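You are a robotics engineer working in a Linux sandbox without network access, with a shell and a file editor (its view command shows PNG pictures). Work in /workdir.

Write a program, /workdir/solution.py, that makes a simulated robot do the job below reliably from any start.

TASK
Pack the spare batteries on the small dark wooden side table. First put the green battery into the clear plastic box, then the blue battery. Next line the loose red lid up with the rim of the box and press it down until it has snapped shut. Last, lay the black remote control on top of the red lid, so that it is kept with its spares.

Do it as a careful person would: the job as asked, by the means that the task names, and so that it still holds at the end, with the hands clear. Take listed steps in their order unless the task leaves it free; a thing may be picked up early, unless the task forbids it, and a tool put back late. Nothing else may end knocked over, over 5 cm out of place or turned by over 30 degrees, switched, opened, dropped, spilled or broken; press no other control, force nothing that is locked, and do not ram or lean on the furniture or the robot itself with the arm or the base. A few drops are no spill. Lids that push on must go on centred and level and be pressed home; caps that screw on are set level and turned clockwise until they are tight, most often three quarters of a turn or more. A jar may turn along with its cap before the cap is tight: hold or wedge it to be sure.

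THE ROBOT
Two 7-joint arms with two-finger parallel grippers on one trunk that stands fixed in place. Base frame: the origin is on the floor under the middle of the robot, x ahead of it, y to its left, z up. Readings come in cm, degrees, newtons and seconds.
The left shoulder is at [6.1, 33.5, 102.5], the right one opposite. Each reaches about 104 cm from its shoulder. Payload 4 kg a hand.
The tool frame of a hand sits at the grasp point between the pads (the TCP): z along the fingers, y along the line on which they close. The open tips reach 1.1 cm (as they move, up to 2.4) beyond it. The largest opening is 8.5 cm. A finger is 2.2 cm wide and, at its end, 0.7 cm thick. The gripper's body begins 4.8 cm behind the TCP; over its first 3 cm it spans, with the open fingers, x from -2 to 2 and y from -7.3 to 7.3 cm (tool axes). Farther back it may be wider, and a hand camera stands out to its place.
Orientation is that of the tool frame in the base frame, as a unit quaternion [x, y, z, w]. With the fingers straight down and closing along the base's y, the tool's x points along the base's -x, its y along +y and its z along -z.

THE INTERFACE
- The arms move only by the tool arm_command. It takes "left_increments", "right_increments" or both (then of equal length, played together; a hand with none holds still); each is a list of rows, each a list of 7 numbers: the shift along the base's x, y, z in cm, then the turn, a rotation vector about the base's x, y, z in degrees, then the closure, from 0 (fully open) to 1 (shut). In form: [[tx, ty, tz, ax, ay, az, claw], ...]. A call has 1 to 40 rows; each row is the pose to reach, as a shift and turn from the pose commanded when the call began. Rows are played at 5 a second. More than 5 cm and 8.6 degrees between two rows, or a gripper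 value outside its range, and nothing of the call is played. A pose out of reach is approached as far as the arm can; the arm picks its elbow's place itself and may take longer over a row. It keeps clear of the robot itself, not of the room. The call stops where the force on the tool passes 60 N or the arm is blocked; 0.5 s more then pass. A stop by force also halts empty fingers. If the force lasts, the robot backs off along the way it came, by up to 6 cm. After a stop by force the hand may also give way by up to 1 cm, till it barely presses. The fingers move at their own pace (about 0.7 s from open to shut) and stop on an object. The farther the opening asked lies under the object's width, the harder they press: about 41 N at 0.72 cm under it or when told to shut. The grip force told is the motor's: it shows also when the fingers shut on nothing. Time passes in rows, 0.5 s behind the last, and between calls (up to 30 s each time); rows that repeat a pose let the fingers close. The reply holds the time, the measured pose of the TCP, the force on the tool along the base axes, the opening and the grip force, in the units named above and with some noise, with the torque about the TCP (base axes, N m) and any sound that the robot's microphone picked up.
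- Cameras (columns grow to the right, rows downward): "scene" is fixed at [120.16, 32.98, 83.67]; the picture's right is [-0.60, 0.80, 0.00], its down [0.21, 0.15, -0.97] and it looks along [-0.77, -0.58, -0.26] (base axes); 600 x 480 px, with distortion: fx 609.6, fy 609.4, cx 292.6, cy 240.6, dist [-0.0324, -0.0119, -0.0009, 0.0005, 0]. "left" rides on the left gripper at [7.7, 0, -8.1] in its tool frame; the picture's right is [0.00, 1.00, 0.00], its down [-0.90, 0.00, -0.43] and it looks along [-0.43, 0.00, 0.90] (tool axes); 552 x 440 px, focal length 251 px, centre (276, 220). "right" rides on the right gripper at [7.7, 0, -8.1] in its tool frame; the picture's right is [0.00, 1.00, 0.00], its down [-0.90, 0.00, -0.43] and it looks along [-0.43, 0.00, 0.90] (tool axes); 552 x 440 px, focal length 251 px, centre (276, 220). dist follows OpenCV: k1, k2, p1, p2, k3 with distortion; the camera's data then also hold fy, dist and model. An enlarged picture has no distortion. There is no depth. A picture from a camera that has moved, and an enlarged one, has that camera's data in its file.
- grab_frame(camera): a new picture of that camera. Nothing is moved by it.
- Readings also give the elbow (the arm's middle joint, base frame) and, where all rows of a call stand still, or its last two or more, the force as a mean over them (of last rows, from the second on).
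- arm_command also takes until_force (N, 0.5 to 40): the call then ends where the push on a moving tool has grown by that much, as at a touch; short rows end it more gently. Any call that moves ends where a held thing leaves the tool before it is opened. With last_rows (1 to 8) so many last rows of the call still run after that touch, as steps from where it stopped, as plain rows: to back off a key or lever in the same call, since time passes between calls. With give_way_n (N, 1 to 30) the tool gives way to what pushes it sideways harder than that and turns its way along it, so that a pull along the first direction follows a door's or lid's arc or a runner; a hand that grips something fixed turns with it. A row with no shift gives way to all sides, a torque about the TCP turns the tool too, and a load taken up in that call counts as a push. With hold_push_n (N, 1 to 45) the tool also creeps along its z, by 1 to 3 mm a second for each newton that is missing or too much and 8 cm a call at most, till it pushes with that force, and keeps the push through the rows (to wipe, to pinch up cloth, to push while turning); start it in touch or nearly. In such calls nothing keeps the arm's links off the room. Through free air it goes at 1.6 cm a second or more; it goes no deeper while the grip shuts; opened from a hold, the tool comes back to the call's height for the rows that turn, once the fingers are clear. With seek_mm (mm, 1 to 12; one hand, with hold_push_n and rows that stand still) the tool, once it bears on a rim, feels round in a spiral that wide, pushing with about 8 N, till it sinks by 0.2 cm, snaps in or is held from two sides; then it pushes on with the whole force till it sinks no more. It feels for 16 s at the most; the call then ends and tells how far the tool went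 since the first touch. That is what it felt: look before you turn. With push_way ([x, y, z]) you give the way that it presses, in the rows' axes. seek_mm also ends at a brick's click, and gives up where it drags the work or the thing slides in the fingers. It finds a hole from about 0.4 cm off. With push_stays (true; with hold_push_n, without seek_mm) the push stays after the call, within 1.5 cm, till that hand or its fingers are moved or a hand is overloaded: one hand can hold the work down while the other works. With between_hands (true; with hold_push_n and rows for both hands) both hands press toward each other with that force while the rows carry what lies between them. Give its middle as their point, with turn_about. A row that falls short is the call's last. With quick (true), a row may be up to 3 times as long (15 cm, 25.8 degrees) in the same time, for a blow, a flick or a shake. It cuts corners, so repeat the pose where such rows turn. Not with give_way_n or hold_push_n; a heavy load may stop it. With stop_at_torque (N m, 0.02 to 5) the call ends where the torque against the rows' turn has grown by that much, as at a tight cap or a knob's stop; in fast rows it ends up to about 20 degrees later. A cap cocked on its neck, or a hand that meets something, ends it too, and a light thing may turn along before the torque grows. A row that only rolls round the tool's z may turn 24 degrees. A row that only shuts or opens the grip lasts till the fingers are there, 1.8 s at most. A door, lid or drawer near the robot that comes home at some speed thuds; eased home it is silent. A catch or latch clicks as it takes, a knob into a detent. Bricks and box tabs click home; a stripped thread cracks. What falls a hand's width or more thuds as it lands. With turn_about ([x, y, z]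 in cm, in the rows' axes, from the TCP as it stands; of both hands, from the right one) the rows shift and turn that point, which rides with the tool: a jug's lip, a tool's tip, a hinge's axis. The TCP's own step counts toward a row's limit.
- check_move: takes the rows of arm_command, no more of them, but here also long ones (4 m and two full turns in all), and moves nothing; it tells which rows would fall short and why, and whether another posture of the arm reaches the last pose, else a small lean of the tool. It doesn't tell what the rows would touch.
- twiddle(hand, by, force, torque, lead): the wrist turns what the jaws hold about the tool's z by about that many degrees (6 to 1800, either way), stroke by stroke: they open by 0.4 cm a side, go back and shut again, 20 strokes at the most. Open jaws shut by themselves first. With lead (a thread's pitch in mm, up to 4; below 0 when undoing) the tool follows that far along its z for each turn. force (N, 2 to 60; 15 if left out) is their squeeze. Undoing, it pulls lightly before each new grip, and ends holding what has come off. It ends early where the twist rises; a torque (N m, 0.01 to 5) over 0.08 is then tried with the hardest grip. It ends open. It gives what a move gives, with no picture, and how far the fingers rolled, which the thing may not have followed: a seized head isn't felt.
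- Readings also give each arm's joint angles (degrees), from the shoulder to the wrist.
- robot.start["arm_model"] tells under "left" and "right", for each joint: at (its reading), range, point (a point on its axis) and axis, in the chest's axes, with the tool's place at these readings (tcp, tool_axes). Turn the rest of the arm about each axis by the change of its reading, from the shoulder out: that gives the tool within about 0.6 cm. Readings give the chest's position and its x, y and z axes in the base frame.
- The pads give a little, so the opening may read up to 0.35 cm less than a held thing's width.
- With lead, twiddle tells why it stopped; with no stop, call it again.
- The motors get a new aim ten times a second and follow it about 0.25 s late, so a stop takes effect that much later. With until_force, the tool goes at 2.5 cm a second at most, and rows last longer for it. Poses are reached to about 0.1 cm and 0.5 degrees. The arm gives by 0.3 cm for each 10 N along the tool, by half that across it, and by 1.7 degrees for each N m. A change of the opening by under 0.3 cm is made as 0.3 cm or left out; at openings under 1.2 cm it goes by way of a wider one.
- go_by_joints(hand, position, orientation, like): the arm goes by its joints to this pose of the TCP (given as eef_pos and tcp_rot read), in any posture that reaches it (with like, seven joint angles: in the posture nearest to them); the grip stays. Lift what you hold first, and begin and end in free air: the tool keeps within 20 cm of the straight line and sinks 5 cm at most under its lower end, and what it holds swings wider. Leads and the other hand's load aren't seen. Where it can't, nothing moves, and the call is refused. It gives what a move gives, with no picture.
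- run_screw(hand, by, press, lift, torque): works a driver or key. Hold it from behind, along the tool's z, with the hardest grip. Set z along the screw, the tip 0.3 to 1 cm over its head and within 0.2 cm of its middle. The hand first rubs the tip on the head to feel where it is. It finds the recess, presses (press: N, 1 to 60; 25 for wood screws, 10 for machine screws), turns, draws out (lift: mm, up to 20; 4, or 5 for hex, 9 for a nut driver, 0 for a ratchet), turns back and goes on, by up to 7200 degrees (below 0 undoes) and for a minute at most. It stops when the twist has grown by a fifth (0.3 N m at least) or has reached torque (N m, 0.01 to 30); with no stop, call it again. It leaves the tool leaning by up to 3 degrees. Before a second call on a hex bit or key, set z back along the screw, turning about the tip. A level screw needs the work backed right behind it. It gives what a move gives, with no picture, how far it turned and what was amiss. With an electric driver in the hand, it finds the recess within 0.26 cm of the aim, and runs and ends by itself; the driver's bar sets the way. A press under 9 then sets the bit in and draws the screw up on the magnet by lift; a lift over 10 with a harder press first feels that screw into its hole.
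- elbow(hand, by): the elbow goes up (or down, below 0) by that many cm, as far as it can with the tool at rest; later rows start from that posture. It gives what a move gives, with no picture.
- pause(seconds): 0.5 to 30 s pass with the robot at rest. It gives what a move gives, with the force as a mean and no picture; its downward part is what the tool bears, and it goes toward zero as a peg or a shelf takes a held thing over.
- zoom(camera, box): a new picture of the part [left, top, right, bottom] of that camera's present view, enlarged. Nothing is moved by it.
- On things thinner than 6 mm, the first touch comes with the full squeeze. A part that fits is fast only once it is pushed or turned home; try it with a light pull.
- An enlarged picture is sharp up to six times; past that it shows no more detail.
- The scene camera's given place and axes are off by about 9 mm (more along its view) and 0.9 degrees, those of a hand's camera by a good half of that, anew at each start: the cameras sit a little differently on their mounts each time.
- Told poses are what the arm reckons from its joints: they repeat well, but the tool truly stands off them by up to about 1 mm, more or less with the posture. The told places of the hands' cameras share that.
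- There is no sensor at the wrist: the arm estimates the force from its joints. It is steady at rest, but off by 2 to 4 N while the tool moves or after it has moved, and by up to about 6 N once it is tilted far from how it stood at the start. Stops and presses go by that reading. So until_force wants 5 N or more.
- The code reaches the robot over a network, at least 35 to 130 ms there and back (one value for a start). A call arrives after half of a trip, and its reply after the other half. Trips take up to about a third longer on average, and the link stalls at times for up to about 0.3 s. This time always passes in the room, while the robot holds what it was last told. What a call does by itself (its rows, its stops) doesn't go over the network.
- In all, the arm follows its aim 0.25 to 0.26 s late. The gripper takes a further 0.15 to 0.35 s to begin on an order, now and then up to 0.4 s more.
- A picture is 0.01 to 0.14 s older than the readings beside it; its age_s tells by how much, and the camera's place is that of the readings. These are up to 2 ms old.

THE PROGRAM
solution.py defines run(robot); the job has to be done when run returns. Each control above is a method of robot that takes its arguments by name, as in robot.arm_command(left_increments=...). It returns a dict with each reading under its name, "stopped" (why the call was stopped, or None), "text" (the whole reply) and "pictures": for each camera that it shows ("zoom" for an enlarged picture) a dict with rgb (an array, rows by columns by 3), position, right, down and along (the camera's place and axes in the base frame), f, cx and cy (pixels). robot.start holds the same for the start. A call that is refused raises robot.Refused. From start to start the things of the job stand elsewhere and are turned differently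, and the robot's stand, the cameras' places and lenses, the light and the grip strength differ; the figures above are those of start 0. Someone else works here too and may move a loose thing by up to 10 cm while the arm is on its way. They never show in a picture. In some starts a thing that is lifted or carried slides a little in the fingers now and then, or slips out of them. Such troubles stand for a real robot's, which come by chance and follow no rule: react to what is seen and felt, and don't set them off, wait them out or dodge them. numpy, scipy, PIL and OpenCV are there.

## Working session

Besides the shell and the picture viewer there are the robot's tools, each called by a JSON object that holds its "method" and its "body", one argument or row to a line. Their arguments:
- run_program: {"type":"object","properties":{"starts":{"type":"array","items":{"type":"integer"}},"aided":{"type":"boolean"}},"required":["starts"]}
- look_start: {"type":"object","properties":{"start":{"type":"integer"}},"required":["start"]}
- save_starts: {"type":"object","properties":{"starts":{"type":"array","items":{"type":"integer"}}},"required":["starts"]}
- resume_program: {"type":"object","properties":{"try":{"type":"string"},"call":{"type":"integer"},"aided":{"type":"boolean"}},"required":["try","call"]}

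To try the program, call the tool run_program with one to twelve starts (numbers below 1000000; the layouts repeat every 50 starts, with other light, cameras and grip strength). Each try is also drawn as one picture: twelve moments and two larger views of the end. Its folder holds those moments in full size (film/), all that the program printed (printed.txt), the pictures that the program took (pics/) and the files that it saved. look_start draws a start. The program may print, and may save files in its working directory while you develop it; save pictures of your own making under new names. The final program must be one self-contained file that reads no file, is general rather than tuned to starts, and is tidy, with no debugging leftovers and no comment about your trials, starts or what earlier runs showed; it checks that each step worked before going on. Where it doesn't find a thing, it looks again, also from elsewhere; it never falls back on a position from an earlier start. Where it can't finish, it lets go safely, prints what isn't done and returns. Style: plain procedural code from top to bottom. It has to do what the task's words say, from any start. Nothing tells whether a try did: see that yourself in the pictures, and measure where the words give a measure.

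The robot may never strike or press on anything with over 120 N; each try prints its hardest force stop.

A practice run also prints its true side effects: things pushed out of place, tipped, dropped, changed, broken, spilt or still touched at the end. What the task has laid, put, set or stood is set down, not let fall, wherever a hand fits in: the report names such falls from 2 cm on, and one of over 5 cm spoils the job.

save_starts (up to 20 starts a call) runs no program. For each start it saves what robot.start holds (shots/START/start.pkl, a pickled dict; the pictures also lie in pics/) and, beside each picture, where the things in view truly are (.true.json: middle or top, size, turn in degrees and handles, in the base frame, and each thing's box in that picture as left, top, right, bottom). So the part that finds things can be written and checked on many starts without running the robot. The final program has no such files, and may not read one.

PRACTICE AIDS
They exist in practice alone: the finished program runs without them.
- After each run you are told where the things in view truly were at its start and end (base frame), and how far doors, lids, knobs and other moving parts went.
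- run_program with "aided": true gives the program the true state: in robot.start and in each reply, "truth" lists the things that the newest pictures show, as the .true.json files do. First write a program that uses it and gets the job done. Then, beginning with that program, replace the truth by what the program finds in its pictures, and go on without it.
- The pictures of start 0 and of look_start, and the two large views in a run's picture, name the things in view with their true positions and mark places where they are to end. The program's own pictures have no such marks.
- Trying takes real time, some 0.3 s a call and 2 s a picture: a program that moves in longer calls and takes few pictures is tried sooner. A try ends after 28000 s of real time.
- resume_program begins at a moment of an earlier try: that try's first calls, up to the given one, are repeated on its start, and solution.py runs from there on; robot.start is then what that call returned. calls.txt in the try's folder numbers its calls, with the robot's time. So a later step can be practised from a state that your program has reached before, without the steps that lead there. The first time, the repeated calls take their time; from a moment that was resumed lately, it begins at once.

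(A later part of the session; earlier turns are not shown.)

```bash
cd /workdir; tail -n 30 runs/012_*/res.txt | sed 's/| box//; s/stopped in row.*/STOP/; s/, /,/g' | cut -c1-220
```

```text
==> runs/012_start15/res.txt <==
shut t 14.5 [ 54.07 -15.05  51.76] F [0.0,-0.2,0.4] w 1.19 | lid [58.4,-15.0,48.8] -90.0 0 [48.0,49.7]  [72.0,-17.5,50.0] 85.0 0 []
over t 25.2 [ 67.66 -17.1   57.16] F [-0.1,1.7,0.3] w 1.19 | lid [71.9,-17.4,54.3] -95.0 0 [53.3,55.2]  [72.0,-17.5,50.0] 85.0 0 []
down t 27.0 [ 67.75 -17.32  56.35] F [0.0,1.4,0.4] w 1.19 | lid [72.1,-17.7,53.5] -95.0 1 [52.5,54.4]  [72.0,-17.7,50.0] 85.0 0 []
clear [ 0.02 -4.25] [-0.  -4.3] [0.02 0.05]
clear [0.04 0.  ] [-0.04 -0.06] [0.08 0.06]
after t 45.5 [ 67.69 -17.22  56.27] F [-0.3,1.5,-0.5] w 1.19 | lid [72.0,-17.6,53.4] -95.0 0 [52.5,54.3]  [72.0,-17.6,50.0] 85.0 0 []
open t 46.8 [ 67.66 -17.2   56.25] F [0.5,1.6,-0.9] w 1.91 | lid [72.0,-17.6,53.1] -95.0 0 [52.2,53.9]  [72.0,-17.6,50.0] 85.0 0 []
touch t 51.2 [ 71.96 -17.6   55.91] F [0.5,1.0,1.0] w 0.0 | lid [72.0,-17.6,53.1] -95.0 0 [52.2,53.9]  [72.0,-17.6,50.0] 85.0 0 ['STOP
press t 52.4 [ 72.01 -17.59  55.9 ] F [-0.3,0.7,4.1] w 0.0 | lid [72.0,-17.6,53.1] -95.0 0 [52.2,53.9]  [72.0,-17.6,50.0] 85.0 0 []
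press t 53.6 [ 72.14 -17.57  55.87] F [-0.6,0.8,7.1] w 0.0 | lid [72.2,-17.6,53.0] -95.0 0 [52.2,53.9]  [72.1,-17.6,50.0] 85.0 0 []
press t 54.7 [ 72.15 -17.57  55.85] F [-1.9,-0.1,10.4] w 0.0 | lid [72.2,-17.6,53.0] -95.0 0 [52.2,53.9]  [72.1,-17.6,50.0] 85.0 0 []
press t 55.9 [ 72.16 -17.57  55.84] F [-4.9,-0.8,15.5] w 0.0 | lid [72.2,-17.6,53.0] -95.0 0 [52.2,53.9]  [72.1,-17.6,50.0] 85.0 0 []
press t 57.1 [ 72.25 -17.56  55.83] F [-6.0,-1.0,18.3] w 0.0 | lid [72.3,-17.5,53.0] -95.0 0 [52.2,53.9]  [72.2,-17.5,50.0] 85.0 0 []
press t 58.2 [ 72.34 -17.54  55.72] F [-6.2,-0.5,19.9] w 0.0 | lid [72.4,-17.5,52.9] -95.0 0 [52.1,53.8]  [72.4,-17.5,50.0] 85.0 0 ['heard: snap']
press t 59.4 [ 72.49 -17.52  55.74] F [-5.1,-0.8,22.1] w 0.0 | lid [72.5,-17.5,52.9] -95.0 0 [52.1,53.8]  [72.5,-17.5,50.0] 85.0 0 []
touch t 61.6 [ 71.78 -17.61  55.78] F [-0.4,0.4,0.9] w 0.0 | lid [71.8,-17.6,52.9] -95.0 0 [52.1,53.8]  [71.8,-17.6,50.0] 85.0 0 ['STOP
 t 62.7 [ 72.   -17.64  59.9 ] F [1.2,1.5,0.3] w 0.0 | lid [71.8,-17.6,52.9] -95.0 0 [52.1,53.8]  [71.8,-17.6,50.0] 85.0 0 []

==> runs/012_start2/res.txt <==
shut t 14.6 [ 45.46 -17.57  51.81] F [-1.7,-1.7,4.0] w 1.2 | lid [49.7,-17.6,48.8] -90.0 0 [48.0,49.7]  [66.7,-20.0,50.0] 104.0 0 []
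over t 24.2 [ 62.55 -20.97  57.17] F [-1.7,-1.4,-1.6] w 1.2 | lid [66.7,-20.0,54.2] -76.0 1 [53.3,55.2]  [66.7,-19.9,50.0] 104.0 0 []
down t 26.0 [ 62.54 -20.98  56.35] F [-1.4,0.0,-0.6] w 1.2 | lid [66.7,-20.0,53.4] -76.0 0 [52.5,54.2]  [66.7,-19.9,50.0] 104.0 0 []
clear [ 0.05 -4.2 ] [-0.02 -4.27] [0.07 0.07]
clear [0.06 0.07] [-0.02 -0.01] [0.08 0.07]
after t 46.4 [ 62.54 -20.9   56.28] F [0.5,-0.2,0.3] w 1.2 | lid [66.7,-19.9,53.3] -76.0 0 [52.4,54.2]  [66.7,-20.0,50.0] 104.0 0 []
presspinch t 47.6 [ 62.57 -20.88  56.03] F [-0.1,0.2,4.1] w 1.2 | lid [66.7,-19.9,53.1] -76.0 0 [52.2,53.9]  [66.7,-19.9,50.0] 104.0 0 []
presspinch t 48.9 [ 62.61 -20.89  56.03] F [-1.5,0.0,10.0] w 1.2 | lid [66.7,-19.9,53.1] -76.0 0 [52.2,53.9]  [66.7,-19.9,50.0] 104.0 0 []
presspinch t 50.1 [ 62.59 -20.9   55.84] F [-4.5,-0.5,15.4] w 1.2 | lid [66.7,-19.9,53.0] -76.0 2 [52.0,54.1]  [66.7,-19.9,50.0] 104.0 0 []
presspinch t 51.4 [ 62.61 -20.89  55.81] F [-6.6,-1.1,21.5] w 1.2 | lid [66.8,-19.9,53.0] -76.0 2 [52.0,54.1]  [66.7,-19.9,50.0] 104.0 0 []
presspinch t 52.6 [ 62.64 -20.9   55.79] F [-9.7,-2.0,28.8] w 1.2 | lid [66.8,-19.9,53.0] -76.0 2 [52.0,54.1]  [66.7,-19.9,50.0] 104.0 0 []
presspinch t 53.9 [ 62.66 -20.89  55.77] F [-13.1,-2.8,36.6] w 1.2 | lid [66.8,-19.9,53.0] -76.0 2 [52.0,54.0]  [66.7,-19.9,50.0] 104.0 0 []
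open t 56.1 [ 62.8  -20.82  55.81] F [1.3,0.7,12.9] w 1.67 | lid [66.8,-19.9,53.0] -76.0 0 [52.2,53.9]  [66.8,-19.9,50.0] 104.0 0 []
touch t 61.1 [ 66.7  -19.95  55.93] F [0.2,0.5,0.4] w 0.0 | lid [66.2,-20.0,53.1] -76.0 0 [52.2,53.9]  [66.2,-20.0,50.0] 104.0 0 ['STOP
press t 62.3 [ 66.72 -19.97  55.91] F [-1.1,1.1,4.8] w 0.0 | lid [66.2,-20.0,53.1] -76.0 0 [52.2,53.9]  [66.2,-20.0,50.0] 104.0 0 []
press t 63.6 [ 66.72 -19.96  55.9 ] F [-2.8,0.8,8.2] w 0.0 | lid [66.2,-20.0,53.1] -76.0 0 [52.2,53.9]  [66.2,-20.0,50.0] 104.0 0 []
press t 64.8 [ 66.81 -19.96  55.88] F [-3.4,0.0,11.1] w 0.0 | lid [66.3,-20.0,53.0] -76.0 0 [52.2,53.9]  [66.3,-20.0,50.0] 104.0 0 []
press t 66.1 [ 66.82 -19.95  55.87] F [-6.0,-0.7,16.3] w 0.0 | lid [66.4,-20.0,53.0] -76.0 0 [52.2,53.9]  [66.3,-20.0,50.0] 104.0 0 []
press t 67.3 [ 67.02 -19.92  55.87] F [-5.2,-1.3,18.5] w 0.0 | lid [66.5,-20.0,53.0] -76.0 0 [52.2,53.9]  [66.5,-20.0,50.0] 104.0 0 []
press t 68.5 [ 67.03 -19.91  55.86] F [-6.2,-1.6,21.8] w 0.0 | lid [66.6,-20.0,53.0] -76.0 0 [52.2,53.9]  [66.5,-20.0,50.0] 104.0 0 []
press t 69.8 [ 67.03 -19.93  55.75] F [-7.9,-2.5,25.6] w 0.0 | lid [66.5,-20.0,52.9] -76.0 0 [52.1,53.8]  [66.5,-20.0,50.0] 104.0 0 ['heard: snap']
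touch t 72.1 [ 66.62 -20.02  55.8 ] F [0.8,-1.7,-0.1] w 0.0 | lid [66.2,-20.1,52.9] -76.0 0 [52.1,53.8]  [66.2,-20.1,50.0] 104.0 0 ['STOP
 t 73.1 [ 66.7  -20.02  59.95] F [1.3,-1.1,0.7] w 0.0 | lid [66.2,-20.1,52.9] -76.0 0 [52.1,53.8]  [66.2,-20.1,50.0] 104.0 0 []

==> runs/012_start27/res.txt <==
shut t 14.9 [ 50.53 -19.14  51.74] F [-2.9,2.5,2.0] w 1.19 | lid [54.8,-19.1,48.8] -90.0 0 [48.0,49.7]  [69.0,-19.2,50.0] -90.0 0 []
over t 23.4 [ 64.76 -19.17  57.24] F [-0.9,1.4,-0.2] w 1.19 | lid [69.0,-19.2,54.2] -90.0 2 [53.2,55.2]  [69.0,-19.1,50.0] -90.0 0 []
down t 25.4 [ 64.71 -19.07  56.29] F [-1.3,0.6,-1.4] w 1.19 | lid [69.0,-19.1,53.3] -90.0 1 [52.3,54.3]  [69.0,-19.1,50.0] -90.0 0 []
clear [ 0.   -4.26] [-0.   -4.28] [0.   0.02]
clear [0.04 0.03] [-0.02 -0.03] [0.06 0.06]
after t 43.7 [ 64.71 -19.11  56.26] F [0.4,1.0,-0.2] w 1.19 | lid [69.0,-19.1,53.3] -90.0 1 [52.2,54.3]  [69.0,-19.1,50.0] -90.0 0 []
open t 45.0 [ 64.7  -19.11  56.26] F [-0.2,1.1,-0.8] w 1.91 | lid [69.0,-19.2,53.1] -90.0 0 [52.2,53.9]  [69.0,-19.1,50.0] -90.0 0 []
touch t 50.3 [ 69.1  -19.06  55.89] F [-1.0,0.5,1.0] w 0.0 | lid [69.0,-19.1,53.1] -90.0 0 [52.2,53.9]  [69.0,-19.1,50.0] -90.0 0 ['STOP
press t 51.4 [ 69.09 -19.04  55.88] F [-2.5,0.5,4.5] w 0.0 | lid [69.0,-19.1,53.1] -90.0 0 [52.2,53.9]  [69.0,-19.1,50.0] -90.0 0 []
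press t 52.6 [ 69.11 -19.04  55.87] F [-4.0,0.3,7.8] w 0.0 | lid [69.0,-19.1,53.1] -90.0 0 [52.2,53.9]  [69.0,-19.1,50.0] -90.0 0 []
press t 53.7 [ 69.12 -19.04  55.86] F [-5.6,-0.4,11.3] w 0.0 | lid [69.0,-19.1,53.0] -90.0 0 [52.2,53.9]  [69.0,-19.1,50.0] -90.0 0 []
press t 54.9 [ 69.14 -19.03  55.84] F [-7.9,-0.8,16.4] w 0.0 | lid [69.1,-19.1,53.0] -90.0 0 [52.2,53.9]  [69.0,-19.1,50.0] -90.0 0 []
press t 56.0 [ 69.34 -18.97  55.83] F [-6.5,-1.2,18.0] w 0.0 | lid [69.3,-19.1,53.0] -90.0 0 [52.2,53.9]  [69.2,-19.1,50.0] -90.0 0 []
press t 57.2 [ 69.35 -18.97  55.82] F [-8.0,-0.9,21.5] w 0.0 | lid [69.3,-19.1,53.0] -90.0 0 [52.2,53.9]  [69.2,-19.1,50.0] -90.0 0 []
press t 58.3 [ 69.37 -18.97  55.81] F [-10.5,-1.6,26.5] w 0.0 | lid [69.3,-19.1,53.0] -90.0 0 [52.2,53.9]  [69.2,-19.1,50.0] -90.0 0 []
touch t 60.5 [ 69.02 -19.09  55.88] F [-1.0,0.1,1.9] w 0.0 | lid [69.0,-19.1,53.1] -90.0 0 [52.2,53.9]  [69.0,-19.1,50.0] -90.0 0 ['heard: snap','STOP
 t 61.7 [ 69.03 -19.13  60.02] F [-0.5,1.5,-0.2] w 0.0 | lid [69.0,-19.1,53.1] -90.0 0 [52.2,53.9]  [69.0,-19.1,50.0] -90.0 0 []

==> runs/012_start4/res.txt <==
shut t 9.3 [ 48.61 -15.    51.75] F [-0.2,-0.1,0.2] w 1.19 | lid [52.9,-15.0,48.9] -90.0 0 [48.0,49.7]  [70.4,-15.5,50.0] -101.0 0 []
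over t 17.9 [ 66.19 -14.66  57.19] F [0.0,-0.7,-0.6] w 1.19 | lid [70.4,-15.4,54.3] -101.0 0 [53.4,55.1]  [70.4,-15.5,50.0] -101.0 0 []
down t 19.8 [ 66.21 -14.66  56.38] F [0.2,-1.1,-0.5] w 1.19 | lid [70.4,-15.5,53.5] -101.0 1 [52.5,54.5]  [70.4,-15.5,50.0] -101.0 0 []
clear [ 0.04 -4.28] [-0.08 -4.35] [0.12 0.07]
clear [0.06 0.01] [-0.04 -0.08] [0.1  0.09]
after t 38.4 [ 66.2  -14.75  56.31] F [-0.3,-0.3,-1.2] w 1.19 | lid [70.4,-15.5,53.5] -101.0 1 [52.5,54.5]  [70.4,-15.6,50.0] -101.0 0 []
open t 39.6 [ 66.2  -14.76  56.32] F [0.8,-0.3,0.1] w 1.92 | lid [70.4,-15.5,53.1] -101.0 0 [52.2,53.9]  [70.4,-15.5,50.0] -101.0 0 []
touch t 44.4 [ 69.84 -15.47  55.91] F [-0.8,-0.1,1.6] w 0.0 | lid [70.5,-15.5,53.1] -101.0 0 [52.2,53.9]  [70.4,-15.5,50.0] -101.0 0 ['STOP
press t 45.5 [ 69.84 -15.47  55.87] F [-1.2,-0.3,4.7] w 0.0 | lid [70.5,-15.5,53.1] -101.0 0 [52.2,53.9]  [70.4,-15.5,50.0] -101.0 0 []
press t 46.7 [ 69.96 -15.44  55.86] F [-1.5,0.0,5.9] w 0.0 | lid [70.6,-15.5,53.1] -101.0 0 [52.2,53.9]  [70.5,-15.5,50.0] -101.0 0 []
press t 47.9 [ 69.98 -15.43  55.84] F [-4.5,-1.0,9.8] w 0.0 | lid [70.6,-15.5,53.0] -101.0 0 [52.2,53.9]  [70.5,-15.5,50.0] -101.0 0 []
press t 49.0 [ 69.98 -15.43  55.83] F [-4.9,-0.9,12.6] w 0.0 | lid [70.6,-15.5,53.0] -101.0 0 [52.2,53.9]  [70.5,-15.5,50.0] -101.0 0 []
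press t 50.2 [ 70.15 -15.36  55.81] F [-5.9,-0.3,16.4] w 0.0 | lid [70.8,-15.4,53.0] -101.0 0 [52.2,53.9]  [70.7,-15.4,50.0] -101.0 0 []
press t 51.4 [ 70.16 -15.36  55.8 ] F [-7.0,-1.2,19.3] w 0.0 | lid [70.8,-15.4,53.0] -101.0 0 [52.2,53.9]  [70.8,-15.4,50.0] -101.0 0 []
press t 52.5 [ 70.17 -15.36  55.79] F [-8.8,-1.6,22.7] w 0.0 | lid [70.8,-15.4,53.0] -101.0 0 [52.2,53.9]  [70.8,-15.4,50.0] -101.0 0 []
touch t 54.7 [ 69.76 -15.43  55.88] F [-0.8,-0.1,2.2] w 0.0 | lid [70.4,-15.4,53.1] -101.0 0 [52.2,53.9]  [70.4,-15.5,50.0] -101.0 0 ['STOP
 t 55.7 [ 69.73 -15.55  59.89] F [0.2,0.3,-2.2] w 0.0 | lid [70.4,-15.5,53.1] -101.0 0 [52.2,53.9]  [70.4,-15.5,50.0] -101.0 0 ['heard: snap']
```

```bash
cd /workdir; ls; cat devlib.py; echo ------; cat exp.py
```

```text
ba.py
cams.py
devlib.py
exp.py
gm.py
kin.py
mont.py
pics
rect.py
runs
sheet.py
shots
solution.py
start0
summ.py
views_fixed.pkl
import numpy as np, cv2
from scipy.spatial.transform import Rotation as Rot
S={}
def note(r):
    if 'left_eef_pos' in r: S['r']=r
    return r
def pose(h):
    r=S['r']; return np.array(r[h+'_eef_pos'],float),Rot.from_quat(r[h+'_tcp_rot'])
def down(yaw=0,pitch=0,roll=0):
    return Rot.from_euler('z',yaw,degrees=True)*Rot.from_euler('y',pitch,degrees=True)*Rot.from_euler('x',roll,degrees=True)*Rot.from_quat([0,1,0,0])
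def rows_to(h,p,R,claw,step=3.0,turn=7.0,n=None):
    p0,R0=pose(h)
    d=np.zeros(3) if p is None else np.array(p,float)-p0
    w=np.zeros(3) if R is None else (R*R0.inv()).as_rotvec(degrees=True)
    if n is None: n=max(1,int(np.ceil(max(np.linalg.norm(d)/step,np.linalg.norm(w)/turn))))
    return [[*map(float,d*i/n),*map(float,w*i/n),float(claw)] for i in range(1,n+1)]
def move(robot,h,p=None,R=None,claw=None,step=3.0,turn=7.0,hold=0,**kw):
    if claw is None: claw=S.get(h+'claw',0)
    S[h+'claw']=claw
    rows=rows_to(h,p,R,claw,step,turn)
    if len(rows)+hold>40: rows=rows_to(h,p,R,claw,n=40-hold)
    rows+= [rows[-1]]*hold
    return note(robot.arm_command(**{h+'_increments':rows},**kw))
def brief(h,tag=''):
    r=S['r']; p,R=pose(h)
    print(tag,'t',r['time'],p,np.round((R*Rot.from_quat([0,1,0,0]).inv()).as_euler('ZYX',degrees=True),1),'F',r[h+'_contact_force'],'M',r[h+'_moment'],'w',r[h+'_width'],'gf',r[h+'_finger_force'],'stop',r['stopped'], [l for l in r['text'].split('\n') if 'sound' in l or 'hear' in l or 'click' in l])
def tru(r,name):
    return [t for t in r['truth'] if t['name']==name]
def claw_for(w): return float(np.clip(1-w/8.53,0,1))
def T(name):
    t=tru(S['r'],name)
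    return [(a['centre'],a['yaw'],a['tilt'],a['foot_top_z']) for a in t]
def zoom_at(robot,cam,P,size,pic=None):
    pic=pic or robot.start['pictures'][cam]
    d=np.array(P,float)-pic['position']; z=d@pic['along']
    u=pic['cx']+pic['f']*(d@pic['right'])/z; v=pic['cy']+pic['f']*(d@pic['down'])/z
    r=size*pic['f']/z/2
    H,W=pic['rgb'].shape[:2]
    u=np.clip(u,r,W-r); v=np.clip(v,r*.8,H-r*.8)
    return robot.zoom(camera=cam,box=[int(u-r),int(v-r*.8),int(u+r),int(v+r*.8)])['pictures']['zoom']
def ax(yaw): return np.array([np.cos(np.radians(yaw)),np.sin(np.radians(yaw)),0])
def extra():
    return [l for l in S['r']['text'].split('\n') if not l.startswith(('left_','right_','chest','time','right joints','left joints'))]
def brief(h,tag=''):
    r=S['r']; p,R=pose(h)
    np.set_printoptions(suppress=True)
    print(tag,'t',r['time'],p,np.round((R*Rot.from_quat([0,1,0,0]).inv()).as_euler('ZYX',degrees=True),1),'F',r[h+'_contact_force'],'M',r[h+'_moment'],'w',r[h+'_width'],'gf',r[h+'_finger_force'],[e[:150] for e in extra()])
def TT(): print('      lid',T('lid'),'box',T('food box'))

DOWN=Rot.from_quat([0,1,0,0])
def turn_of(yaw,pitch=0,roll=0):
    return Rot.from_euler('ZYX',[yaw,pitch,roll],degrees=True)*DOWN
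def posture(p,R,h='right'):
    sh=np.array([6,-33 if h=='right' else 33,102.5]); sg=1 if h=='right' else -1
    M=R.as_matrix(); w=np.array(p,float)-30.95*M[:,2]-sh
    d=np.linalg.norm(w); a,b=42.07,31.44
    if d>a+b: return None
    q1=np.arctan2(w[1],w[0]); q4=np.arccos((d*d-a*a-b*b)/(2*a*b))
    q2=np.arccos(w[2]/d)-np.arctan2(b*np.sin(q4),a+b*np.cos(q4))
    W=(Rot.from_euler('ZY',[q1,q2+q4]).inv()*R*Rot.from_euler('z',np.pi).inv()).as_euler('ZYZ')
    return np.degrees([sg*q1,q2,0,q4,-sg*W[0],W[1],-sg*W[2]])
def goj(robot,h,p,R):
    q=posture(p,R,h)
    r=note(robot.go_by_joints(hand=h,position=[float(a) for a in p],orientation=[float(a) for a in R.as_quat()],like=[float(a) for a in q]))
    return r
CAM=np.array([7.75,-0.1,-8.25]); ALONG=np.array([-0.43,0,0.903])
def view_pose(Tg,dist,yaw,pitch,roll):
    R=turn_of(yaw,pitch,roll)
    return np.array(Tg,float)-R.apply(dist*ALONG+CAM),R
def angles(h='right'):
    p,R=pose(h); a=(R*DOWN.inv()).as_euler('ZYX',degrees=True)
    mid=180+np.degrees(np.arctan2(p[1]+33,p[0]-6))+S['r'][h+'_joint angles'][6]
    a[0]+=360*np.round((mid-a[0])/360); return a
def go(robot,p,a=None,claw=None,step=4.0,turn=8.0,hold=0,**kw):
    h='right'; p0,R0=pose(h); a0=angles(); a=a0 if a is None else np.array(a,float); p=np.array(p,float)
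    if claw is None: claw=S.get(h+'claw',0)
    S[h+'claw']=claw
    if abs(a-a0).max()>150:
        go(robot,(p+p0)/2,(a+a0)/2,claw,step,turn); return go(robot,p,a,claw,step,turn,hold,**kw)
    n=int(min(40-hold,max(1,np.ceil(max(np.linalg.norm(p-p0)/step,np.linalg.norm(a-a0)/turn)))))
    rows=[[*map(float,(p-p0)*i/n),*map(float,(turn_of(*(a0+(a-a0)*i/n))*R0.inv()).as_rotvec(degrees=True)),float(claw)] for i in range(1,n+1)]
    return note(robot.arm_command(right_increments=rows+[rows[-1]]*hold,**kw))
def TT(tag=''):
    l=T('lid');b=T('food box');r=S['r'];p=pose('right')[0]
    print(tag,'t',r['time'],p,'F',r['right_contact_force'],'w',r['right_width'],'| lid',*l[0],'| box',*b[0][:3],[e[:90] for e in extra()])
def exact(robot,p,a,n=2):
    for i in range(n):
        if i and np.linalg.norm(pose('right')[0]-p)<0.04 and abs(angles()-a).max()<0.15: break
        go(robot,p,a,step=1.0)
------
import sys
def run(robot):
    sys.stdout=open('res.txt','w')
    note(robot.start); h='right'
    L=np.array(T('lid')[0][0])*[1,1,0]; c=np.array(T('food box')[0][0])*[1,1,0]; by=T('food box')[0][1]
    move(robot,'left',[38,30,93],step=5)
    d=(by%180)-90; a=[270,0,0]
    g=L+[-4.05,0,51.78]
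    go(robot,g+[0,0,15],a,claw_for(2.4)); go(robot,g+[0,0,1],a); exact(robot,g,a)
    go(robot,g,a,claw=claw_for(0.9)); TT('shut')
    go(robot,g+[0,0,7.5],a,step=2)
    Rz=Rot.from_euler('z',d,degrees=True); a2=np.array([a[0]+d,0,0])
    p=c+Rz.apply([-4.3,0,0])+[0,0,57.2]
    go(robot,p+[0,0,2],a2,step=2); exact(robot,p,a2,3); 
    e=c-np.array(T('lid')[0][0])*[1,1,0]; p=p+e; exact(robot,p,a2,3);TT('over')
    go(robot,p+[0,0,-0.9],a2,step=0.15,until_force=5); TT('down')
    if not S['r']['stopped']:
        for u in (Rz.apply([1,0,0]),Rz.apply([0,1,0])):
            q=p+[0,0,-0.9]; m=[]
            for seq in ([0.6,0.73,0.86,0.99,1.12],[0.3,0.17,0.04,-0.09,-0.22]):
                o=[]
                for s in seq:
                    go(robot,q+s*u,a2,step=0.3); o.append([(np.array(T('lid')[0][0])-T('food box')[0][0])@u,(pose(h)[0]-T('food box')[0][0])@u])
                m.append(np.mean(o,0))
            print('clear',m[0].round(2),m[1].round(2),(m[0]-m[1]).round(2)); go(robot,q,a2,step=0.3)
        TT('after')
    else:
        r=note(robot.arm_command(right_increments=[[0,0,0,0,0,0,claw_for(0.9)]]*2,hold_push_n=8,seek_mm=5)); TT('seek'); print(extra())
    c=np.array(T('food box')[0][0])*[1,1,0]
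    p=pose(h)[0]
    if int(by)==104:
        for i in range(6):
            go(robot,pose(h)[0]+[0,0,-0.4],step=0.2,hold=1); TT('presspinch')
            if S['r'][h+'_contact_force'][2]>35: break
        go(robot,p,a2)
    go(robot,p,a2,claw=claw_for(1.9)); TT('open')
    go(robot,p+[0,0,2])
    a3=[a2[0],0,15 if int(by)==-101 else 0]; c=c-turn_of(*a3).apply([0,0,2.4])*[1,1,0]
    go(robot,c+[0,0,57],a3,claw=1)
    go(robot,c+[0,0,55],step=0.15,until_force=6); TT('touch'); q=pose(h)[0]
    for i in range(7):
        note(robot.arm_command(right_increments=[[0,0,-0.12,0,0,0,1],[0,0,-0.25,0,0,0,1],[0,0,-0.25,0,0,0,1]])); TT('press')
        if S['r'][h+'_contact_force'][2]>48 or S['r']['stopped']: break
    go(robot,c+[0,0,57]);
    go(robot,c+[0,0,55],step=0.15,until_force=6); TT('touch')
    go(robot,c+[0,0,60]); TT()
    zoom_at(robot,'scene',c+[0,0,53],24)
    sys.stdout.flush()
```

```bash
cd /workdir; cat ba.py; echo -----; cat rect.py; echo -----; cat summ.py; echo ----; cat sheet.py; echo; cat gm.py; nproc; free -g
```

```text
import pickle,numpy as np,cv2,time,sys
from scipy.spatial.transform import Rotation as Rot
from scipy.optimize import least_squares
np.set_printoptions(suppress=True,precision=3)
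def axes(pic):
    return Rot.from_matrix(np.array([pic['right'],pic['down'],pic['along']]).T).as_matrix()
def rays(pic,uv):
    return np.c_[(uv[:,0]-pic['cx'])/pic['f'],(uv[:,1]-pic['cy'])/pic['f'],np.ones(len(uv))]
def feats(pic):
    g=cv2.cvtColor(pic['rgb'],cv2.COLOR_RGB2GRAY)
    g=cv2.createCLAHE(2.0,(6,6)).apply(g)
    m=np.full(g.shape,255,np.uint8); m[255:,:200]=0; m[255:,352:]=0; m[400:]=0
    kp,de=cv2.SIFT_create(4000,contrastThreshold=0.02,enable_precise_upscale=True).detectAndCompute(g,m)
    return np.array([k.pt for k in kp]),np.sqrt(de/de.sum(1,keepdims=True))
def calib(pics,half=0.0,freef=False):
    F=[feats(p) for p in pics]; A=[axes(p) for p in pics]; C=[p['position'] for p in pics]
    I,J,a,b=[],[],[],[]
    for i in range(len(pics)):
        for j in range(i):
            ri,rj=rays(pics[i],F[i][0]+half),rays(pics[j],F[j][0]+half)
            sim=F[i][1]@F[j][1].T
            k=sim.argmax(1); top=np.partition(sim,-2,axis=1)[:,-2:]
            ok=(sim.argmax(0)[k]==np.arange(len(k)))&((1-top[:,1])<0.64*(1-top[:,0]))
            I+=[i]*ok.sum(); J+=[j]*ok.sum(); a.append(ri[ok]); b.append(rj[k[ok]])
    I,J,a,b=np.array(I),np.array(J),np.vstack(a),np.vstack(b); A=np.array(A); C=np.array(C)
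    def meet(x):
        D=A@Rot.from_rotvec(x[3:6],degrees=True).as_matrix(); O=C+A@x[:3]
        s=np.array([1,1,1+(x[6] if freef else 0)])
        u=np.einsum('nij,nj->ni',D[I],a*s); v=np.einsum('nij,nj->ni',D[J],b*s)
        n=np.cross(u,v); nn=np.linalg.norm(n,axis=1); base=O[J]-O[I]
        s=(np.cross(base,v)*n).sum(1)/nn**2; t=(np.cross(base,u)*n).sum(1)/nn**2
        return (base*n).sum(1)/nn/np.hypot(s,t)*251,O[I]+s[:,None]*u,s,t
    x=np.zeros(7)
    for gate,sc in ((12,3),(4,1),(1.5,.4)):
        e,P,s,t=meet(x); ok=(abs(e)<gate)&(s>15)&(t>15)&(s<200)
        r=least_squares(lambda x:np.r_[meet(x)[0][ok],x[:3]/.5*.3,x[3:6]/.5*.3,x[6]*30],x,loss='soft_l1',f_scale=sc); x=r.x
    e,P,s,t=meet(x)
    print(len(I),ok.sum(),x,'res',np.median(abs(e[ok])).round(2),'sd',np.sqrt(np.diag(np.linalg.inv(r.jac.T@r.jac)))*.3)
    return x,P[ok]
def fix(pic,x):
    A=axes(pic); D=A@Rot.from_rotvec(x[3:6],degrees=True).as_matrix()
    return dict(pic,position=pic['position']+A@x[:3],right=D[:,0],down=D[:,1],along=D[:,2])
if __name__=='__main__':
    V=pickle.load(open('runs/008_start0/views.pkl','rb')); pics=[v[0] for v in V]
    t=time.time()
    for sub in ([0,1,2],[0,3,4],[0,1,2,3,4],[3,4,5,6]): calib([pics[i] for i in sub])
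    calib(pics,0.5); calib(pics,0.5,True)
    x,P=calib(pics); print(time.time()-t)
    on=(P[:,0]>50)&(P[:,0]<84)&(abs(P[:,1]+9)<17)&(P[:,2]>40); print(np.sort(P[on,2]).round(1)[::5]); print(np.percentile(P[P[:,2]<8,2],[10,50,90]))
    pickle.dump([(fix(v[0],x),v[1],v[2]) for v in V],open('views_fixed.pkl','wb'))
-----
import pickle,numpy as np,cv2,sys
def proj(pic,P):
    d=P-pic['position']; z=d@pic['along']; x=d@pic['right']/z; y=d@pic['down']/z
    if 'dist' in pic:
        k1,k2,p1,p2,k3=pic['dist']; r=x*x+y*y; g=1+k1*r+k2*r*r+k3*r**3
        x,y=x*g+2*p1*x*y+p2*(r+2*x*x),y*g+p1*(r+2*y*y)+2*p2*x*y
    return np.stack([pic['cx']+pic['f']*x,pic['cy']+pic.get('fy',pic['f'])*y],-1)
def rect(pic,z,x0=35,x1=100,y0=-40,y1=25,k=6):
    X,Y=np.meshgrid(np.arange(x0,x1,1/k),np.arange(y0,y1,1/k),indexing='ij')
    uv=proj(pic,np.stack([X,Y,X*0+z],-1)).astype(np.float32)
    im=cv2.remap(pic['rgb'][:,:,::-1].copy(),uv[...,0],uv[...,1],cv2.INTER_LINEAR)
    for x in range(40,x1,10): cv2.line(im,(0,(x-x0)*k),(8,(x-x0)*k),(0,255,0)); cv2.putText(im,str(x),(10,(x-x0)*k+4),0,.4,(0,255,0))
    for y in range(-30,y1,10): cv2.line(im,((y-y0)*k,0),((y-y0)*k,8),(0,255,0)); cv2.putText(im,str(y),((y-y0)*k-8,20),0,.4,(0,255,0))
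    return im
if __name__=='__main__':
    rows=[]
    for c in ('left','right'):
        rows.append(np.hstack([rect(pickle.load(open(f'shots/{s}/start.pkl','rb'))['pictures'][c],47) for s in (0,8,18,26)]))
    cv2.imwrite('pics/z.png',np.vstack(rows))
-----
import json,pickle,glob,sys
for s in range(50):
    try: d=pickle.load(open(f'shots/{s}/start.pkl','rb'))
    except: continue
    T={}
    for c in ['scene','left','right']:
        for t in json.load(open(f'shots/{s}/pics/000_{c}.true.json'))['things']:
            T[(t['name'],tuple(t['centre']))]=t
    print('==',s,d['left_eef_pos'],d['right_eef_pos'],d['pictures']['scene']['position'], d['chest position'])
    for k,t in sorted(T.items()):
        if 'button' in t['name'] : continue
        print('   ',t['name'],t['centre'],t.get('size'),t.get('yaw'),t.get('tilt'),t.get('foot_top_z'))
----
import cv2,glob,sys,numpy as np
run=sys.argv[1]; pat=sys.argv[2] if len(sys.argv)>2 else '*'
cols=int(sys.argv[3]) if len(sys.argv)>3 else 3
d=glob.glob(f'runs/{run}_*')[0]
f=[a for a in sorted(glob.glob(f'{d}/pics/{pat}.png')) if '/000_' not in a]
if len(sys.argv)>4: f=eval('f['+sys.argv[4]+']')
W=1650//cols; H=int(W*.8)
ims=[]
for a in f:
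    im=cv2.resize(cv2.imread(a),(W,H),interpolation=cv2.INTER_AREA); cv2.putText(im,a.split('/')[-1][:-4],(5,18),0,0.55,(0,255,0),2); ims.append(im)
while len(ims)%cols: ims.append(ims[0]*0)
cv2.imwrite('pics/z.png',np.vstack([np.hstack(ims[i:i+cols]) for i in range(0,len(ims),cols)]))

import pickle,numpy as np,cv2
from rect import proj
from scipy.spatial.transform import Rotation as Rot
G=pickle.load(open('runs/008_start0/grip.pkl','rb'))
ims=[];k=18
for i,(pic,p,q,w) in enumerate(G):
    M=Rot.from_quat(q).as_matrix()
    a,z=np.meshgrid(np.arange(-11.5,11.5,1/k),np.arange(-24,4,1/k))
    P=p+a[...,None]*M[:,1 if i<3 else 0]+z[...,None]*M[:,2]
    uv=proj(pic,P).astype(np.float32)
    im=cv2.remap(pic['rgb'][:,:,::-1].copy(),uv[...,0],uv[...,1],cv2.INTER_CUBIC)
    im=(255*(im/255)**0.6).astype(np.uint8)
    for zz in range(-24,4,2):
        cv2.putText(im,str(zz),(0,int((zz+24)*k)),0,.35,(0,0,255))
        for aa in range(-10,11,2): cv2.circle(im,(int((aa+11.5)*k),int((zz+24)*k)),1,(0,255,0) if aa else (0,0,255),-1)
    ims.append(im)
cv2.imwrite('pics/z.png',np.hstack(ims))
# plane sweep
V=pickle.load(open('views_fixed.pkl','rb'))
k=4
X,Y=np.meshgrid(np.arange(30,105,1/k),np.arange(-50,40,1/k),indexing='ij')
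zs=np.arange(40,80,0.5); best=np.full(X.shape,-9.); bz=X*0
gs=[cv2.GaussianBlur(cv2.cvtColor(v[0]['rgb'],cv2.COLOR_RGB2GRAY).astype(np.float32),(0,0),0.8) for v in V]
for z in zs:
    N=[]
    for (pic,p,q),g in zip(V,gs):
        uv=proj(pic,np.stack([X,Y,X*0+z],-1)).astype(np.float32)
        ok=(uv[...,0]>0)&(uv[...,0]<551)&(uv[...,1]>0)&(uv[...,1]<np.where(abs(uv[...,0]-276)<80,410,275))
        a=cv2.remap(g,uv[...,0],uv[...,1],cv2.INTER_LINEAR); a=a-cv2.GaussianBlur(a,(0,0),3); a/=np.sqrt(cv2.GaussianBlur(a*a,(0,0),5)+1)
        N.append((a*ok,ok))
    s=0;n=0
    for i in range(len(N)):
        for j in range(i):
            s=s+N[i][0]*N[j][0]; n=n+(N[i][1]&N[j][1])
    s=cv2.GaussianBlur(s/(n+2.),(0,0),5)
    bz=np.where(s>best,z,bz); best=np.maximum(s,best)
im=cv2.applyColorMap(((bz-40)/40*255).astype(np.uint8),cv2.COLORMAP_JET); im[best<0.12]=0
im=cv2.resize(im,None,fx=2,fy=2,interpolation=cv2.INTER_NEAREST)
for x in range(35,105,5):
    for y in range(-45,40,5):
        i,j=(x-30)*k,(y+50)*k
        if best[i,j]>0.12: cv2.putText(im,str(int(bz[i,j])),(j*2-8,i*2+4),0,.35,(255,255,255))
    cv2.putText(im,str(x),(0,(x-30)*k*2+4),0,.35,(0,255,0))
for y in range(-45,40,5): cv2.putText(im,str(y),((y+50)*k*2-8,10),0,.35,(0,255,0))
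cv2.imwrite('pics/z2.png',im)
2
               total        used        free      shared  buff/cache   available
Mem:               3           0           3           0           0           3
Swap:              0           0           0
```

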